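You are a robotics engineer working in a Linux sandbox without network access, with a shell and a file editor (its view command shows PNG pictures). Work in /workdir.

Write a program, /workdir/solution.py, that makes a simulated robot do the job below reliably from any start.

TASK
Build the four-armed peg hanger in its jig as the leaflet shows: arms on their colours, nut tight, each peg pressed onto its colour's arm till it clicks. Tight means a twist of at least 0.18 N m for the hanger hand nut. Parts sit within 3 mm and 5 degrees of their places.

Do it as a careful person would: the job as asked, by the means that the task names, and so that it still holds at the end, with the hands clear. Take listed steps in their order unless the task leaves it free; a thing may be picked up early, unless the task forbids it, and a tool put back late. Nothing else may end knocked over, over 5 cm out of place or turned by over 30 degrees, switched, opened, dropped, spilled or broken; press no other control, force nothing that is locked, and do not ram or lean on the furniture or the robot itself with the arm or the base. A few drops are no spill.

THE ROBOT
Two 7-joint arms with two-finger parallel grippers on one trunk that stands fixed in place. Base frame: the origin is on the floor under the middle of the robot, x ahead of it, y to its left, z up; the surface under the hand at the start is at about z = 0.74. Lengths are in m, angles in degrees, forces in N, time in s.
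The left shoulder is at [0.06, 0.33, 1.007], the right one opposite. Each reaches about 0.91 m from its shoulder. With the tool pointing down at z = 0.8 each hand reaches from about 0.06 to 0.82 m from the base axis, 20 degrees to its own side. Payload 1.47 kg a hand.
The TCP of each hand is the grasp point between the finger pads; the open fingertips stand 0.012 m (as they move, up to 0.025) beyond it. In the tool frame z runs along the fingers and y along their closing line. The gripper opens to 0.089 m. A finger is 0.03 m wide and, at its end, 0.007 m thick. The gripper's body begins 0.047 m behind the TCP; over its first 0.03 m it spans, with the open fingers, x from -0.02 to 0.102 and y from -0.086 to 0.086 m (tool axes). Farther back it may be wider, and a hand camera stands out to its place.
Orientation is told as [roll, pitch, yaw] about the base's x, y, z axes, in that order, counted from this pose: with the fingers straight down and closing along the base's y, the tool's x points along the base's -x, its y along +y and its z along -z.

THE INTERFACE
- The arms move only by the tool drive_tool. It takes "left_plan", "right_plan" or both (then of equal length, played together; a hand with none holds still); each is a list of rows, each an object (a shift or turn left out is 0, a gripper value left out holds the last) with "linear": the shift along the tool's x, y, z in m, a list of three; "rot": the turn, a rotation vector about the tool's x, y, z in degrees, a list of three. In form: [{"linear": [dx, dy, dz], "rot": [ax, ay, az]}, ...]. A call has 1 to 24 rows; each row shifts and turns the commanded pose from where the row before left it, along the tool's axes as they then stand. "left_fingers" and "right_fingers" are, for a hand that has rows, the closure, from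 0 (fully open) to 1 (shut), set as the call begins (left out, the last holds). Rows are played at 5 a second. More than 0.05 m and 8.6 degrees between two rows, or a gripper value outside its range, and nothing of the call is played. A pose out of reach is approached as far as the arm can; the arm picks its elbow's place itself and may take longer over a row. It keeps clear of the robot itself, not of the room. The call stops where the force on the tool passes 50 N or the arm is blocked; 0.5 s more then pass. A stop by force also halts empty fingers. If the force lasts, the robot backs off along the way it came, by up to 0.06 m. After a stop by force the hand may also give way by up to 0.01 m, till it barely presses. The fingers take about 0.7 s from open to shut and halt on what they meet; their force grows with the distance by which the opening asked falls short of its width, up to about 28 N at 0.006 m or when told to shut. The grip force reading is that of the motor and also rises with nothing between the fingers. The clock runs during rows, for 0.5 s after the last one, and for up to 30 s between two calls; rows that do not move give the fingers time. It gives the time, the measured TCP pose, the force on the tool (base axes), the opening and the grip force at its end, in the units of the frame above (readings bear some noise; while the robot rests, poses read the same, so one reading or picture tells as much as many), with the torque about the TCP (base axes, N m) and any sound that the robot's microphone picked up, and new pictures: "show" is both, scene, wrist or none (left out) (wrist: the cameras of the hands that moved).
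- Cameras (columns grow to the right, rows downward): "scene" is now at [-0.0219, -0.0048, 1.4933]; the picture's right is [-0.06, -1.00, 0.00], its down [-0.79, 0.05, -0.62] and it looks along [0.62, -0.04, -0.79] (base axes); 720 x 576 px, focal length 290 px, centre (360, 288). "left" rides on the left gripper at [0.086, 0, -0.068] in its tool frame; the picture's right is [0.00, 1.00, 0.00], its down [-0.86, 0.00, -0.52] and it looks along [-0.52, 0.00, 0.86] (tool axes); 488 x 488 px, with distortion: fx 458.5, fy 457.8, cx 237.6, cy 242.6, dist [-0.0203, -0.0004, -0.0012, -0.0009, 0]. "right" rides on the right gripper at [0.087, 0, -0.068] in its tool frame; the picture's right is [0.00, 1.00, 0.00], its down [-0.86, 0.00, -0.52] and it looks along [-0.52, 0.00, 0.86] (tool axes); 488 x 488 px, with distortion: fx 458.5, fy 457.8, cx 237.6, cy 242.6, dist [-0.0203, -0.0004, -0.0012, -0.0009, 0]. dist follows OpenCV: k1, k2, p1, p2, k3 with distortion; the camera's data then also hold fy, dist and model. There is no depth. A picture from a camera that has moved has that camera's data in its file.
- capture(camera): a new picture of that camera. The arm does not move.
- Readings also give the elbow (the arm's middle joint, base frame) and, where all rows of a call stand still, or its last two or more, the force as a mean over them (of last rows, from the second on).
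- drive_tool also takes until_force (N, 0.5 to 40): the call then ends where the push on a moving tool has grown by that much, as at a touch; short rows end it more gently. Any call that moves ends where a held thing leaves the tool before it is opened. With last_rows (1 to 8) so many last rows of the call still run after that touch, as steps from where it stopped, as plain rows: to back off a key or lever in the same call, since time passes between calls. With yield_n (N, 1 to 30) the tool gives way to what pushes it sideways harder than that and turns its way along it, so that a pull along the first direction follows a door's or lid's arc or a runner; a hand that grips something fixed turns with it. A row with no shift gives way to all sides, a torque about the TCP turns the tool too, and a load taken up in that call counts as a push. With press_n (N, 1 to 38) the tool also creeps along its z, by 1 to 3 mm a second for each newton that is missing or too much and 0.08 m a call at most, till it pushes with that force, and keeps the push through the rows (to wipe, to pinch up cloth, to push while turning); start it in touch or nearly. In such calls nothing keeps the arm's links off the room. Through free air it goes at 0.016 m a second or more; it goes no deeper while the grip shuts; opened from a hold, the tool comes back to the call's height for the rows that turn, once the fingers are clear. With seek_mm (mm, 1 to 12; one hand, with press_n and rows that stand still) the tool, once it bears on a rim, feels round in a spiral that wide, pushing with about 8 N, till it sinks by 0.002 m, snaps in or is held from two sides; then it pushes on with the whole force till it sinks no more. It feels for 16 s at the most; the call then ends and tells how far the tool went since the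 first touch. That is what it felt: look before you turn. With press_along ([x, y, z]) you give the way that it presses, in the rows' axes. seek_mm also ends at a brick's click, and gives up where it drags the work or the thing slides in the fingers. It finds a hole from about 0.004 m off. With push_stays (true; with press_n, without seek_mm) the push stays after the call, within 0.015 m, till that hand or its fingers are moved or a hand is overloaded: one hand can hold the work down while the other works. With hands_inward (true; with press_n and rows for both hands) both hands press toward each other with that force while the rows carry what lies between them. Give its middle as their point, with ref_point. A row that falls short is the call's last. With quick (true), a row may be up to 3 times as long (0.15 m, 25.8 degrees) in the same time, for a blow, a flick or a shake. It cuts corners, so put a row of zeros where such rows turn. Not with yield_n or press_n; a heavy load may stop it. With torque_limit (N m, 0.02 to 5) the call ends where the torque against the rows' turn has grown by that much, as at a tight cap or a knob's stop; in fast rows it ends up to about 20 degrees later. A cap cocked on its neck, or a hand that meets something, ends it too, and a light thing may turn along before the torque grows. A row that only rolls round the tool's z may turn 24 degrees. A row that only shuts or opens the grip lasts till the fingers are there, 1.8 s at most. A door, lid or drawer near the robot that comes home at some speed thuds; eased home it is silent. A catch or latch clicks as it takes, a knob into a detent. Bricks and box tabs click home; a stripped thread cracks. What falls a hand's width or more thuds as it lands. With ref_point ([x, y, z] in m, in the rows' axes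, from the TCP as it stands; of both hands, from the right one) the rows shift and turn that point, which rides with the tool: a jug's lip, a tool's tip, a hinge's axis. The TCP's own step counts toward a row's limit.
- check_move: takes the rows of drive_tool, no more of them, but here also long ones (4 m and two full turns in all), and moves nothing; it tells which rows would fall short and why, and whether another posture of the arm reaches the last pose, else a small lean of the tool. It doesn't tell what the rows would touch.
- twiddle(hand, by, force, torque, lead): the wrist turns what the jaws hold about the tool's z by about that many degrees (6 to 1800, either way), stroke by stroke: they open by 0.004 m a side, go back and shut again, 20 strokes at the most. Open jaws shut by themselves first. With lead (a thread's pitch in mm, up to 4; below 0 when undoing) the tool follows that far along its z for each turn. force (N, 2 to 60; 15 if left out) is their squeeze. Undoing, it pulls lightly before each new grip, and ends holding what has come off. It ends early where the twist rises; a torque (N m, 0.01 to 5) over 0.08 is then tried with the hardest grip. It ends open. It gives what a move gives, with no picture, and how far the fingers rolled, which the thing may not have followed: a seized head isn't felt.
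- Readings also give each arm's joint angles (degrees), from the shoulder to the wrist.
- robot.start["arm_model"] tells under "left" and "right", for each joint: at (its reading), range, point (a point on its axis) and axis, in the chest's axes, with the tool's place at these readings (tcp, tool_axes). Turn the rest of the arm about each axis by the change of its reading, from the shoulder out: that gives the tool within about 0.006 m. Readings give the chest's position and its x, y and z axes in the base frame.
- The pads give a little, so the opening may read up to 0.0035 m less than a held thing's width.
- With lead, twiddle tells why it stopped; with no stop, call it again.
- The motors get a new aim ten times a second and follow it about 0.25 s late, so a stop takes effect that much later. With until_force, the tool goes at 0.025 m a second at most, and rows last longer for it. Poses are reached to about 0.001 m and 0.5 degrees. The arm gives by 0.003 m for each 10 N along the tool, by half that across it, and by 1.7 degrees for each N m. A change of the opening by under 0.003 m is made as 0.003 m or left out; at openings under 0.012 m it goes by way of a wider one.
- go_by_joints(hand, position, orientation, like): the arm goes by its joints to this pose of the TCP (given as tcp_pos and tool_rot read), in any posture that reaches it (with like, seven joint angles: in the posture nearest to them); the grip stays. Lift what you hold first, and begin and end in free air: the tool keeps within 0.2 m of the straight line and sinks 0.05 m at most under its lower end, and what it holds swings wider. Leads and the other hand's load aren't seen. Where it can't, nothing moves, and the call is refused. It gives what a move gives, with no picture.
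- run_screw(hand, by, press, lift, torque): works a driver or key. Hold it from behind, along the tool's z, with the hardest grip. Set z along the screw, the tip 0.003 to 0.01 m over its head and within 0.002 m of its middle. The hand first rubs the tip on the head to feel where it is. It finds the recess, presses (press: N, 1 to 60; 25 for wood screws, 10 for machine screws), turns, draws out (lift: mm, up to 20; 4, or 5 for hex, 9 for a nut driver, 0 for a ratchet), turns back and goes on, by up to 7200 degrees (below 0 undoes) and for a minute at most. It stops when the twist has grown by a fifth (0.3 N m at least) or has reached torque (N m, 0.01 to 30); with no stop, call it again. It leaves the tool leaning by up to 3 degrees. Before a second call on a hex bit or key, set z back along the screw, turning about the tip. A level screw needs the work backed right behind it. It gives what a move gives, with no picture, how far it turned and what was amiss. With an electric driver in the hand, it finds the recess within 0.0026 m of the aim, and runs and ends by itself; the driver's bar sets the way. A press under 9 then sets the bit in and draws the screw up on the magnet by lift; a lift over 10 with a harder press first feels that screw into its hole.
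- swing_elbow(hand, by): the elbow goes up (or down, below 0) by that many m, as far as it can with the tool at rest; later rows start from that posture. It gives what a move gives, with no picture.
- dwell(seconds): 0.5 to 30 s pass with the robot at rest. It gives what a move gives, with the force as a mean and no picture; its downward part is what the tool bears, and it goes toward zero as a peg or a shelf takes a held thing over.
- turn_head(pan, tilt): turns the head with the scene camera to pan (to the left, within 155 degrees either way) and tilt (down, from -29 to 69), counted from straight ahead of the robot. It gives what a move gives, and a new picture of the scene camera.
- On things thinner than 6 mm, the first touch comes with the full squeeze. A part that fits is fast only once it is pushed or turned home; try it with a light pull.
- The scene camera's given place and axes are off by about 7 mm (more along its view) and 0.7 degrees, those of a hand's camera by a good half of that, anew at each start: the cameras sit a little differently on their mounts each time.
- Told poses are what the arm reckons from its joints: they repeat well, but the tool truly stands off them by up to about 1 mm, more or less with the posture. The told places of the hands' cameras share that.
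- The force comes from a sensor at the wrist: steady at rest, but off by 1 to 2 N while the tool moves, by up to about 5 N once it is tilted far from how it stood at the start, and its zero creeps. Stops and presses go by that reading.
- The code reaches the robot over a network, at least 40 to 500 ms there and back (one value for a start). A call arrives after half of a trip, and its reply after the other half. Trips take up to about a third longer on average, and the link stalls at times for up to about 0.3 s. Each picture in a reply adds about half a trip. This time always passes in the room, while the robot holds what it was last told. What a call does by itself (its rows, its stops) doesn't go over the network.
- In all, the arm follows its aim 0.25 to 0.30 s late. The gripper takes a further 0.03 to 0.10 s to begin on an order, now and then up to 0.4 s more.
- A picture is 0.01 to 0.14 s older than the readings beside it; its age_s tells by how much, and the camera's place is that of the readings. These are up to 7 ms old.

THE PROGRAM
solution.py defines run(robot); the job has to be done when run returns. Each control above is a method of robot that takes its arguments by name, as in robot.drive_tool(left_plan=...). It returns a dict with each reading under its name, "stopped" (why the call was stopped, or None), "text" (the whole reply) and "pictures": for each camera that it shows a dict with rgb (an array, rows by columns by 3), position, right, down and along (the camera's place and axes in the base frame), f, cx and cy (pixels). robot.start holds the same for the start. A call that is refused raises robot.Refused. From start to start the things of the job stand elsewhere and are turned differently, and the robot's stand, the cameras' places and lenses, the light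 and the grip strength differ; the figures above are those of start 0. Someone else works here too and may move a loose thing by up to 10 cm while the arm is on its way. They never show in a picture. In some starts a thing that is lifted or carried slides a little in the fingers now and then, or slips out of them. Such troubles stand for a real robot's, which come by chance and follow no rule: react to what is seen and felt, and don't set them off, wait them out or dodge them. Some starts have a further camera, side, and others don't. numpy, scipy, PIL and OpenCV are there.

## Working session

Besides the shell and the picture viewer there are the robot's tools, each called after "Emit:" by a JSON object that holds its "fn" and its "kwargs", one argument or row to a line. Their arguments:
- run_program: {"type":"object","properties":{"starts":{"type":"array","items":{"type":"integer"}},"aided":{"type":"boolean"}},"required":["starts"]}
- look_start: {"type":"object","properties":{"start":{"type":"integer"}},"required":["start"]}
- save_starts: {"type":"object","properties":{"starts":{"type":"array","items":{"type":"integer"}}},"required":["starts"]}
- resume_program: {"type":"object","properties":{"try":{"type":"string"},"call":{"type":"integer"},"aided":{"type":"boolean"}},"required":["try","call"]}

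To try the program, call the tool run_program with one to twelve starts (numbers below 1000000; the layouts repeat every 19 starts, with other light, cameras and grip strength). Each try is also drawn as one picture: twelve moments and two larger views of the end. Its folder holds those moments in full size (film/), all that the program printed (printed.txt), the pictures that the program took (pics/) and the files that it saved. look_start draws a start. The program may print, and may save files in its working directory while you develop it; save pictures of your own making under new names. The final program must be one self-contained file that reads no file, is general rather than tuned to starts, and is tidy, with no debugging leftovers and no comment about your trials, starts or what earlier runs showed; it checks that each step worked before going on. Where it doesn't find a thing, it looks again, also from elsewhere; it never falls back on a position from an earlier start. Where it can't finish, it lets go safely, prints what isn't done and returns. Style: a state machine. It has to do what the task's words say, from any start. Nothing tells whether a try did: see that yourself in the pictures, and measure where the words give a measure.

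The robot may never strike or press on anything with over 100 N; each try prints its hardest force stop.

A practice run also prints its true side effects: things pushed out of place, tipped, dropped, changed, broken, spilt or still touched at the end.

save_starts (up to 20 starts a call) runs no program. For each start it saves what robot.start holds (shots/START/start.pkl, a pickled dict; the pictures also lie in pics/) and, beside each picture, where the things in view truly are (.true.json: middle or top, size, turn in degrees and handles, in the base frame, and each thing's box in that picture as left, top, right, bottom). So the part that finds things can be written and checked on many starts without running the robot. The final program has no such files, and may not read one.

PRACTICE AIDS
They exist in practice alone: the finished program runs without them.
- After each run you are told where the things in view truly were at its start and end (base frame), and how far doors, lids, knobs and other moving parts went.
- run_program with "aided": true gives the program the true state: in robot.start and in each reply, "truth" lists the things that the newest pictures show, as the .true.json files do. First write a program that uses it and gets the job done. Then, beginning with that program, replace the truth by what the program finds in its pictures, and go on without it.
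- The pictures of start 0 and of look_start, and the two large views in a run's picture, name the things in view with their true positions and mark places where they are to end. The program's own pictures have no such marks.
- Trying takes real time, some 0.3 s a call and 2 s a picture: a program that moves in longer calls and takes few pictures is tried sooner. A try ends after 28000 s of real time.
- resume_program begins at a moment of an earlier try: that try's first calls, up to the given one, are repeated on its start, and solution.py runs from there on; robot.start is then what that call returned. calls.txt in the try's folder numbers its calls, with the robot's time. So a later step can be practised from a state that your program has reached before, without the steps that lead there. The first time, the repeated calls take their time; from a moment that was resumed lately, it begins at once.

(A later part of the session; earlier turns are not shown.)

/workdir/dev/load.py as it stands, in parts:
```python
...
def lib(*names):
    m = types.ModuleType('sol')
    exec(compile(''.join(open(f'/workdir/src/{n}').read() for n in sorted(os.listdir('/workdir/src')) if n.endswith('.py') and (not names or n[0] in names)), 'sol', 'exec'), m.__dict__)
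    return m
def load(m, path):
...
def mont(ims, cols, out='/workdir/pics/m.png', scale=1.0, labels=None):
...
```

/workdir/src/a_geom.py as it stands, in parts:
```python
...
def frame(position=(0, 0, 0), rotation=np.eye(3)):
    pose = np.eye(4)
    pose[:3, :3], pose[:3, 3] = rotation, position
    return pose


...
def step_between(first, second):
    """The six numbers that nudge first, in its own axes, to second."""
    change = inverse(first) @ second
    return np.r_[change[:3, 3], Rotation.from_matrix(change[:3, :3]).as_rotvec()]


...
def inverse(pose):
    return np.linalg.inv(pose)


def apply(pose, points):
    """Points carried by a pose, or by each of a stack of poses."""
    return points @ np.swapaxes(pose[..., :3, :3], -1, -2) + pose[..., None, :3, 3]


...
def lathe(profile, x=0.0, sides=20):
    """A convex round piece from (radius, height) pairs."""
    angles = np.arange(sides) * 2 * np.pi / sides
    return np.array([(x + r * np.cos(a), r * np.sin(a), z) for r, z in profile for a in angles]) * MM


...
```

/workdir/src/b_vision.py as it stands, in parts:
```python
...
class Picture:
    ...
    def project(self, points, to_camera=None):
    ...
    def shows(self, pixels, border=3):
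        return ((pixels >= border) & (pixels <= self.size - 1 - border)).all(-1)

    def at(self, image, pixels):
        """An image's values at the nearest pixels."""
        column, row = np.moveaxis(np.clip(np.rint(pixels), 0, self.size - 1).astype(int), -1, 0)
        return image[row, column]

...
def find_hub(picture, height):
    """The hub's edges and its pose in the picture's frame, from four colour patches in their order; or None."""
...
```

```bash
cd /workdir && grep -h "CAL\|TOUCH\|hub None" runs/007_start*/printed.txt | cut -c1-130 && python3 - <<'E'
import sys,glob; sys.path.insert(0,'/workdir/dev')
from load import *
m=lib(); ims=[];lab=[]
for f in sorted(glob.glob('/workdir/runs/007_*/survey.pkl')):
    hands,pics,d=load(m,f)
    for i,p in enumerate(pics):
        if p.tag=='hub' and m.find_hub(p,0) is None: ims.append(p.raw); lab.append(f.split('/')[-2][4:]+':%d'%i)
print(len(ims)); mont(ims[:8],4,scale=0.7,labels=lab)
E
```

```text
CAL right 0.25 [610.61 -31.45 837.1 ] 0.05 [ 0.8   0.4   0.5  -0.14 -0.08 -0.02] [0.926 1.002 1.085] 51.3
TOUCH right tip z -0.42 [-0.4, 0.0, 0.8] [-0.53 -0.4  -1.32  0.   -0.11 -0.14] stopped in row 10 (right hand): the force on the to
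CAL left 0.36 [612.54 -28.95 840.47] 0.07 [ 1.29  9.47 -9.36 -0.22  0.03  0.13] [0.963 1.009 1.031] 50.4
TOUCH left tip z -3.13 [-0.2, 0.3, 0.6] [ 2.8  -1.72 -1.95 -0.01 -0.03 -0.06] stopped in row 10 (left hand): the force on the tool
CAL right 0.26 [410.99 -30.01 838.54] 0.64 [-0.96 -2.15  1.65 -0.01 -0.02  0.06] [0.968 0.991 1.045] 50.8
TOUCH right tip z -0.5 [0.1, 0.5, 0.4] [ 0.4  -0.8  -1.14  0.08 -0.06  0.06] stopped in row 10 (right hand): the force on the tool
CAL left 0.19 [410.59 -29.49 839.36] -0.13 [ 0.08 -4.28  0.91 -0.01 -0.03 -0.05] [0.964 0.998 1.041] 50.5
TOUCH left tip z 0.1 [0.0, 0.3, 0.1] [-0.72  0.49  0.46  0.09 -0.03  0.03] stopped in row 11 (left hand): the force on the tool ch
CAL right 0.23 [560.53 -80.3  838.27] -0.41 [-1.97  4.96 -0.64 -0.26 -0.18 -0.15] [0.923 0.992 1.101] 51.0
TOUCH right tip z -0.54 [-0.6, 0.0, 0.4] [-0.58 -0.55 -1.55 -0.03 -0.03 -0.04] stopped in row 11 (right hand): the force on the to
CAL left 0.14 [561.2  -79.59 839.68] 0.29 [ 3.25 -0.95  5.03 -0.09 -0.15 -0.07] [0.981 1.002 1.015] 51.0
TOUCH left tip z 0.67 [0.1, 0.2, 0.3] [ 0.66  0.85  0.65 -0.03 -0.01 -0.1 ] stopped in row 10 (left hand): the force on the tool c
  hub None
CAL right 0.22 [560.75 -79.87 845.53] -0.14 [4.05 2.14 1.23 0.05 0.18 0.06] [0.907 0.991 1.126] 50.7
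TOUCH right tip z -5.04 [0.1, 0.4, 0.0] [ 0.47 -0.38 -0.6  -0.06  0.08 -0.12] None
CAL left 0.19 [560.72 -79.4  839.29] 0.04 [-1.68 -3.48  7.36  0.02 -0.13 -0.07] [0.974 0.986 1.043] 50.7
TOUCH left tip z -0.29 [-0.1, 0.0, 0.7] [-0.46  0.4   0.01 -0.02  0.08 -0.11] stopped in row 10 (left hand): the force on the tool
CAL right 0.17 [511.75 -30.48 835.88] 0.23 [-1.49  0.7   0.01  0.01 -0.14 -0.16] [0.953 0.989 1.065] 51.0
TOUCH right tip z 2.2 [0.2, -0.4, 0.3] [ 0.76 -0.38 -0.91  0.   -0.    0.11] stopped in row 9 (right hand): the force on the tool 
  hub None
CAL left 0.21 [510.41 -30.24 827.1 ] -0.23 [-0.49 -4.07 -2.92 -0.01 -0.06 -0.03] [1.024 0.991 0.986] 51.1
TOUCH left tip z 9.64 [-0.2, 0.4, 0.0] [-1.91  1.16 -2.24 -0.06  0.06  0.08] stopped in row 6 (left hand): the force on the tool c
CAL right 0.16 [411.48 -30.72 838.03] 0.18 [ 1.25  0.1  -0.21 -0.09 -0.03 -0.  ] [0.939 0.992 1.078] 50.8
TOUCH right tip z 0.05 [0.2, -0.5, 0.7] [ 0.41 -0.81 -1.12 -0.07  0.01 -0.1 ] stopped in row 9 (right hand): the force on the tool
  hub None
CAL left 0.18 [410.8  -29.59 842.9 ] 0.17 [-1.3   2.73  1.68 -0.06 -0.13  0.01] [0.943 0.993 1.073] 51.2
TOUCH left tip z -3.74 [-0.5, 0.1, 0.9] [-0.17  0.68  0.06 -0.1   0.02 -0.1 ] stopped in row 10 (left hand): the force on the tool
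2
```

View /workdir/pics/m.png

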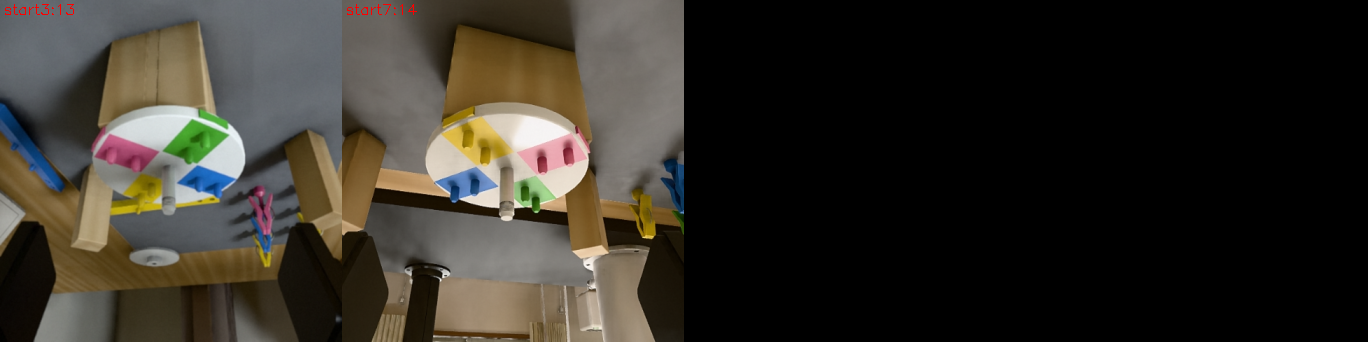

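```bash
cd /workdir && python3 - <<'E'
import sys,glob; sys.path.insert(0,'/workdir/dev')
from load import *
m=lib()
from scipy.spatial.transform import Rotation as R
for k in range(19):
    s=pickle.load(open(f'shots/{k}/start.pkl','rb')); out=[]
    for n in ('right','left'):
        T=m.frame(s[n+'_tcp_pos'],R.from_euler('xyz',s[n+'_tool_rot'],degrees=True).as_matrix())@m.DOWN
        p=s['pictures'][n]; C=m.frame(p['position'],R.from_matrix(np.array([p['right'],p['down'],p['along']]).T).as_matrix())
        M=m.inverse(T)@C
        out+=[(M[:3,3]*1e3).round(1),np.degrees(m.step_between(m.CAMERA,M)[3:]).round(2)]
    print(k,*out, round(s['pictures']['left']['f'],1))
E
cat runs/007_start10/pics/*left.json | head -c 1500; ls runs/007_start10/pics | head -40 | tr '\n' ' '
```

```text
0 [ 86.2  -0.1 -67.3] [-0.06  0.11  0.07] [ 87.2   0.2 -68.5] [-0.11  0.1   0.04] 458.5
1 [ 86.6  -0.6 -66.4] [0.02 0.02 0.04] [ 86.8   0.4 -68.6] [0.05 0.04 0.01] 458.5
2 [ 86.8   0.7 -66.9] [-0.04 -0.02 -0.04] [ 86.   -0.3 -68.3] [-0.04 -0.01 -0.1 ] 458.5
3 [ 86.2  -0.  -66.7] [-0.02  0.03 -0.08] [ 85.5  -0.3 -65.6] [-0.01  0.08 -0.13] 458.5
4 [ 86.9   0.6 -67. ] [-0.    0.05  0.08] [ 86.2  -0.3 -68.4] [-0.01  0.04  0.06] 458.5
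5 [ 86.4  -0.4 -66.8] [-0.08 -0.04 -0.09] [ 86.6   0.3 -68.3] [-0.05 -0.02 -0.01] 458.5
6 [ 86.9  -0.7 -66.7] [-0.05  0.02  0.07] [ 86.4   0.6 -68.6] [-0.03 -0.    0.05] 458.5
7 [ 86.   -0.8 -66.7] [-0.06 -0.09  0.02] [ 86.8   0.7 -68.5] [ 0.01 -0.06  0.  ] 458.5
8 [ 87.1   0.1 -66.8] [0.09 0.03 0.1 ] [ 85.8  -0.2 -68.5] [ 0.12 -0.01  0.04] 458.5
9 [ 86.8  -0.9 -66.9] [-0.05 -0.04 -0.  ] [ 86.5   0.9 -68.4] [-0.04 -0.02  0.06] 458.5
10 [ 87.1  -0.7 -66.6] [-0.12 -0.06  0.04] [ 89.4   0.6 -66.3] [-0.12 -0.05  0.13] 458.5
11 [ 86.7  -0.4 -66.7] [-0.05 -0.01 -0.02] [ 85.    0.4 -66.3] [ 0.02  0.08 -0.05] 458.5
12 [ 86.2  -0.6 -66.8] [-0.    0.11 -0.02] [ 86.9   0.6 -68.5] [-0.03  0.1   0.05] 458.5
13 [ 86.    0.5 -66.3] [-0.01  0.02  0.05] [ 87.3  -0.2 -68.5] [-0.06  0.    0.03] 458.5
14 [ 86.8  -0.4 -66.4] [-0.01 -0.05  0.06] [ 86.    0.5 -68.4] [ 0.03 -0.02  0.09] 458.5
15 [ 86.6   0.7 -67.1] [-0.05  0.09  0.03] [ 86.2  -0.4 -68.4] [-0.06  0.03  0.06] 458.5
16 [ 86.5  -0.5 -67. ] [ 0.05 -0.04  0.03] [ 86.9   0.7 -68.4] [ 0.07 -0.06  0.1 ] 458.5
17 [ 86.5  -0.7 -67.1] [-0.   -0.05 -0.08] [ 86.9   0.8 -67.9] [-0.01 -0.05 -0.09] 458.5
18 [ 86.2   0.5 -66.8] [ 0.08 -0.04  0.12] [ 86.7  -0.8 -68.7] [ 0.03 -0.09  0.07] 458.5
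{"position": [0.3318, 0.1933, 1.1302], "right": [-0.0011, 1.0, -0.0012], "down": [0.855, 0.0016, 0.5188], "along": [0.5188, -0.0006, -0.855], "f": 458.5, "cx": 237.6, "cy": 242.6, "fy": 457.8, "dist": [-0.0203, -0.0004, -0.0012, -0.0009, 0], "model": "radial", "age_s": 0.031}{"position": [0.5105, -0.0571, 0.9982], "right": [-0.2571, 0.9663, -0.0033], "down": [0.8258, 0.2215, 0.5187], "along": [0.5021, 0.1307, -0.8549], "f": 458.5, "cx": 237.6, "cy": 242.6, "fy": 457.8, "dist": [-0.0203, -0.0004, -0.0012, -0.0009, 0], "model": "radial", "age_s": 0.024}{"position": [0.6626, -0.1184, 0.9992], "right": [-0.8661, -0.4998, 0.002], "down": [-0.4276, 0.7431, 0.5148], "along": [-0.2588, 0.4451, -0.8574], "f": 458.5, "cx": 237.6, "cy": 242.6, "fy": 457.8, "dist": [-0.0203, -0.0004, -0.0012, -0.0009, 0], "model": "radial", "age_s": 0.034}{"position": [0.6796, 0.0437, 0.9987], "right": [0.7057, -0.7086, 0.002], "down": [-0.6061, -0.6021, 0.5198], "along": [-0.3671, -0.368, -0.8544], "f": 458.5, "cx": 237.6, "cy": 242.6, "fy": 457.8, "dist": [-0.0203, -0.0004, -0.0012, -0.0009, 0], "model": "radial", "age_s": 0.044}{"position": [0.5399, 0.0806, 0.9752], "right": [0.8655, 0.5009, 0.0003], "down": [0.3664, -0.6337, 0.6813], "along": [0.3414, -0.5895, -0.7321], "f": 458.5, "cx": 237.6, "cy": 242.6, "fy": 457.8, "dist": [-0.0203, -0.0004, -0.0012, -0.0009, 0], "model": "radial", "age_s": 0.021}{"position": [0.6286, 0.3274, 1.0758], "right": [0.9646, 0.2634, 0.0028], "down": [0.1901, -0.7035, 000_left.json 000_left.png 000_right.json 000_right.png 000_scene.json 000_scene.png 004_right.json 004_right.png 006_right.json 006_right.png 009_right.json 009_right.png 011_right.json 011_right.png 015_right.json 015_right.png 017_right.json 017_right.png 021_right.json 021_right.png 023_right.json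 023_right.png 027_right.json 027_right.png 029_right.json 029_right.png 033_right.json 033_right.png 037_right.json 037_right.png 045_left.json 045_left.png 047_left.json 047_left.png 050_left.json 050_left.png 053_left.json 053_left.png 056_left.json 056_left.png 
```

```bash
cd /workdir && cat > dev/col1.py <<'E'
import sys,glob,json; sys.path.insert(0,'/workdir/dev')
from load import *
m=lib()
def truth(k):
    out={}
    for f in glob.glob(f'/workdir/shots/{k}/pics/*.true.json'):
        t=json.load(open(f)); t=t if isinstance(t,list) else t.get('things',t)
        for o in t: out.setdefault(o['name'],o)
    return out
if __name__=='__main__':
  print(truth(3)['hanger hand nut'])
  for f in sorted(glob.glob('/workdir/runs/00[67]_*/survey.pkl')):
    k=int(f.split('start')[1].split('/')[0]); hands,pics,d=load(m,f); t=truth(k)
    for name,key,r,z in (('nut','hanger hand nut',(8,11),7),('plate','hanger clamp plate',(22,35),-2)):
        rows=[]
        for p in pics:
            c=np.array(t[key]['middle'])+(0,0,z*1e-3+p.hand.jig[2,3]-0.8395); c=m.apply(m.inverse(p.hand.jig),c[None])[0]
            pts=c+m.lathe([(r[0],0),(r[1],0)]); px=p.project(pts)
            if p.shows(px,10).all() and px[:,1].max()<330:
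                hsv=cv2.cvtColor(p.rgb,cv2.COLOR_RGB2HSV); rows.append(np.median(p.at(hsv,px),0)*(1,100,1))
        print(k,name,np.round(rows).astype(int).tolist())
E
python3 dev/col1.py
```

```text
{'name': 'hanger hand nut', 'centre': [0.351, -0.402, 0.756], 'size': [0.032, 0.032, 0.016], 'yaw': 27.0, 'tilt': 46, 'foot_top_z': [0.736, 0.777], 'box': [490, 326, 503, 339]}Traceback (most recent call last):
  File "/workdir/dev/col1.py", line 17, in <module>
    c=np.array(t[key]['middle'])+(0,0,z*1e-3+p.hand.jig[2,3]-0.8395); c=m.apply(m.inverse(p.hand.jig),c[None])[0]
               ~~~~~~^^^^^^^^^^
KeyError: 'middle'
```

```bash
cd /workdir && python3 - <<'E'
import sys,glob; sys.path.insert(0,'/workdir/dev')
from load import *
m=lib(); ims=[];lab=[]
for k,sel in ((3,(5,9,10,16,19)),(7,(5,6,9,17,19)),(12,(5,10,16,17,19)),(14,(7,9,10,16,20))):
    hands,pics,d=load(m,f'/workdir/runs/007_start{k}/survey.pkl')
    for i in sel: ims.append(pics[i].raw); lab.append(f'{k}:{i}')
mont(ims,5,scale=0.7,labels=lab)
E
```

```text
(no output)
```

View /workdir/pics/m.png

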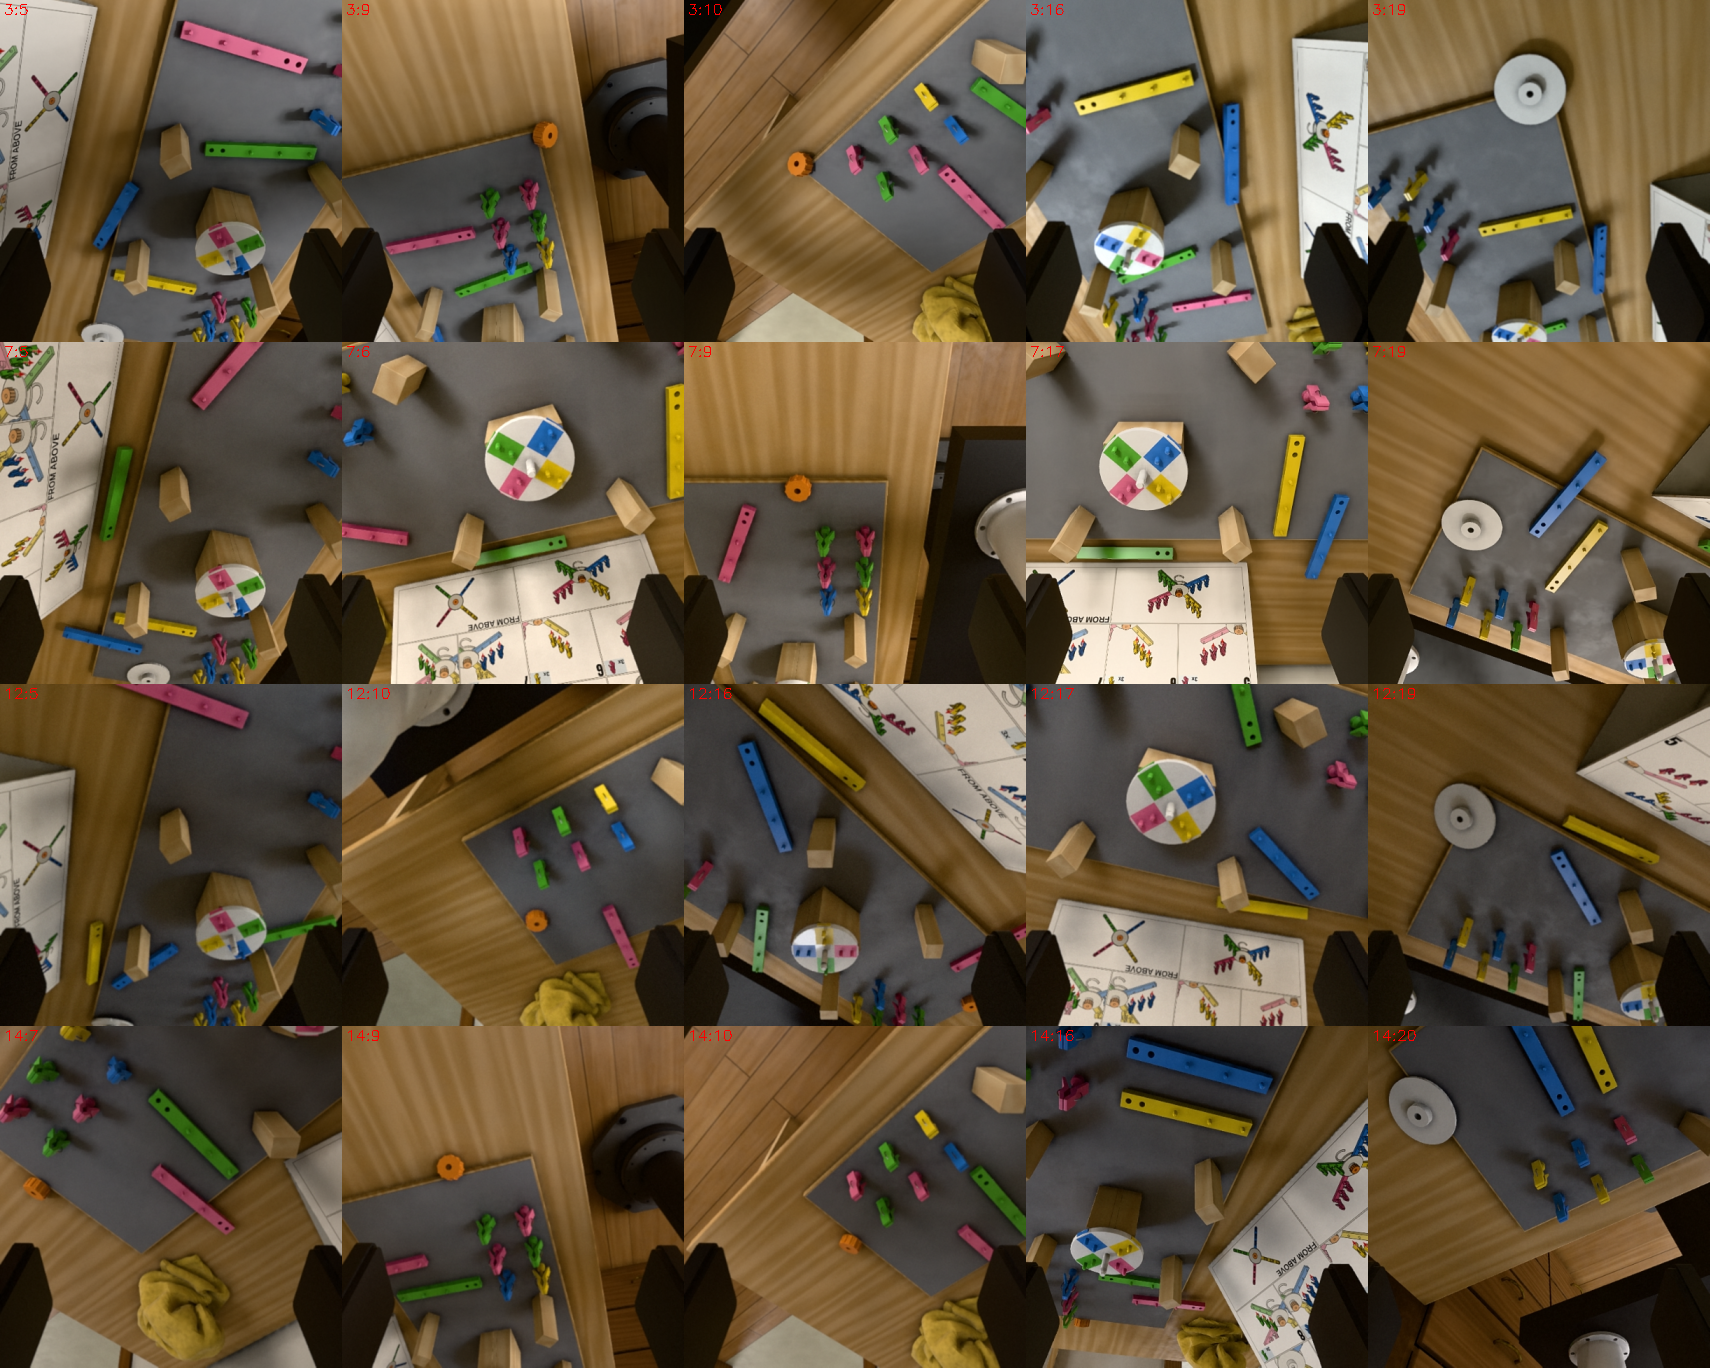

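```bash
cd /workdir && sed -i "s/\['middle'\]/['centre']/" dev/col1.py && python3 dev/col1.py && cat > dev/col2.py <<'E'
import sys,glob,json; sys.path.insert(0,'/workdir/dev')
from load import *
m=lib()
H=np.zeros((100,90))
for f in sorted(glob.glob('/workdir/runs/00[67]_*/survey.pkl')):
    hands,pics,d=load(m,f)
    for p in pics:
        hsv=cv2.cvtColor(p.rgb,cv2.COLOR_RGB2HSV).reshape(-1,3); k=(hsv[:,2]>40)&(hsv[:,0]<90)
        H+=np.histogram2d(hsv[k,1]*100,hsv[k,0],(100,90),((0,100.01),(0,90)))[0]
im=cv2.applyColorMap(np.uint8(np.log1p(H)/np.log1p(H.max())*255),cv2.COLORMAP_TURBO)
im=cv2.resize(im,None,fx=8,fy=5,interpolation=0)
for h in range(0,90,10): cv2.putText(im,str(h),(h*8,12),0,.4,(255,255,255)); cv2.line(im,(h*8,0),(h*8,500),(255,255,255))
for s in range(10,100,10): cv2.putText(im,str(s),(0,s*5),0,.4,(255,255,255))
cv2.imwrite('/workdir/pics/m.png',im)
E
python3 dev/col2.py
```

```text
{'name': 'hanger hand nut', 'centre': [0.351, -0.402, 0.756], 'size': [0.032, 0.032, 0.016], 'yaw': 27.0, 'tilt': 46, 'foot_top_z': [0.736, 0.777], 'box': [490, 326, 503, 339]}
18 nut [[26, 64, 249], [25, 62, 246], [29, 79, 229]]
18 plate [[285, 1, 234], [101, 0, 217], [50, 1, 224]]
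10 nut [[32, 87, 207], [33, 91, 191], [32, 90, 151]]
10 plate [[31, 2, 176], [40, 2, 174]]
12 nut [[32, 96, 147], [32, 92, 164], [32, 96, 143]]
12 plate [[38, 7, 117], [41, 7, 113]]
14 nut [[32, 88, 140], [32, 90, 165], [32, 92, 156], [31, 85, 136]]
14 plate [[38, 4, 130], [42, 5, 120], [38, 5, 113]]
16 nut [[33, 90, 165], [33, 90, 160], [33, 94, 152], [33, 95, 133]]
16 plate [[37, 2, 156], [36, 2, 154]]
3 nut [[32, 91, 162], [30, 82, 203]]
3 plate [[43, 1, 186], [62, 1, 179]]
7 nut [[33, 95, 158], [31, 87, 206], [33, 95, 176], [32, 90, 209]]
7 plate [[47, 2, 188], [40, 2, 180], [42, 2, 176]]
```

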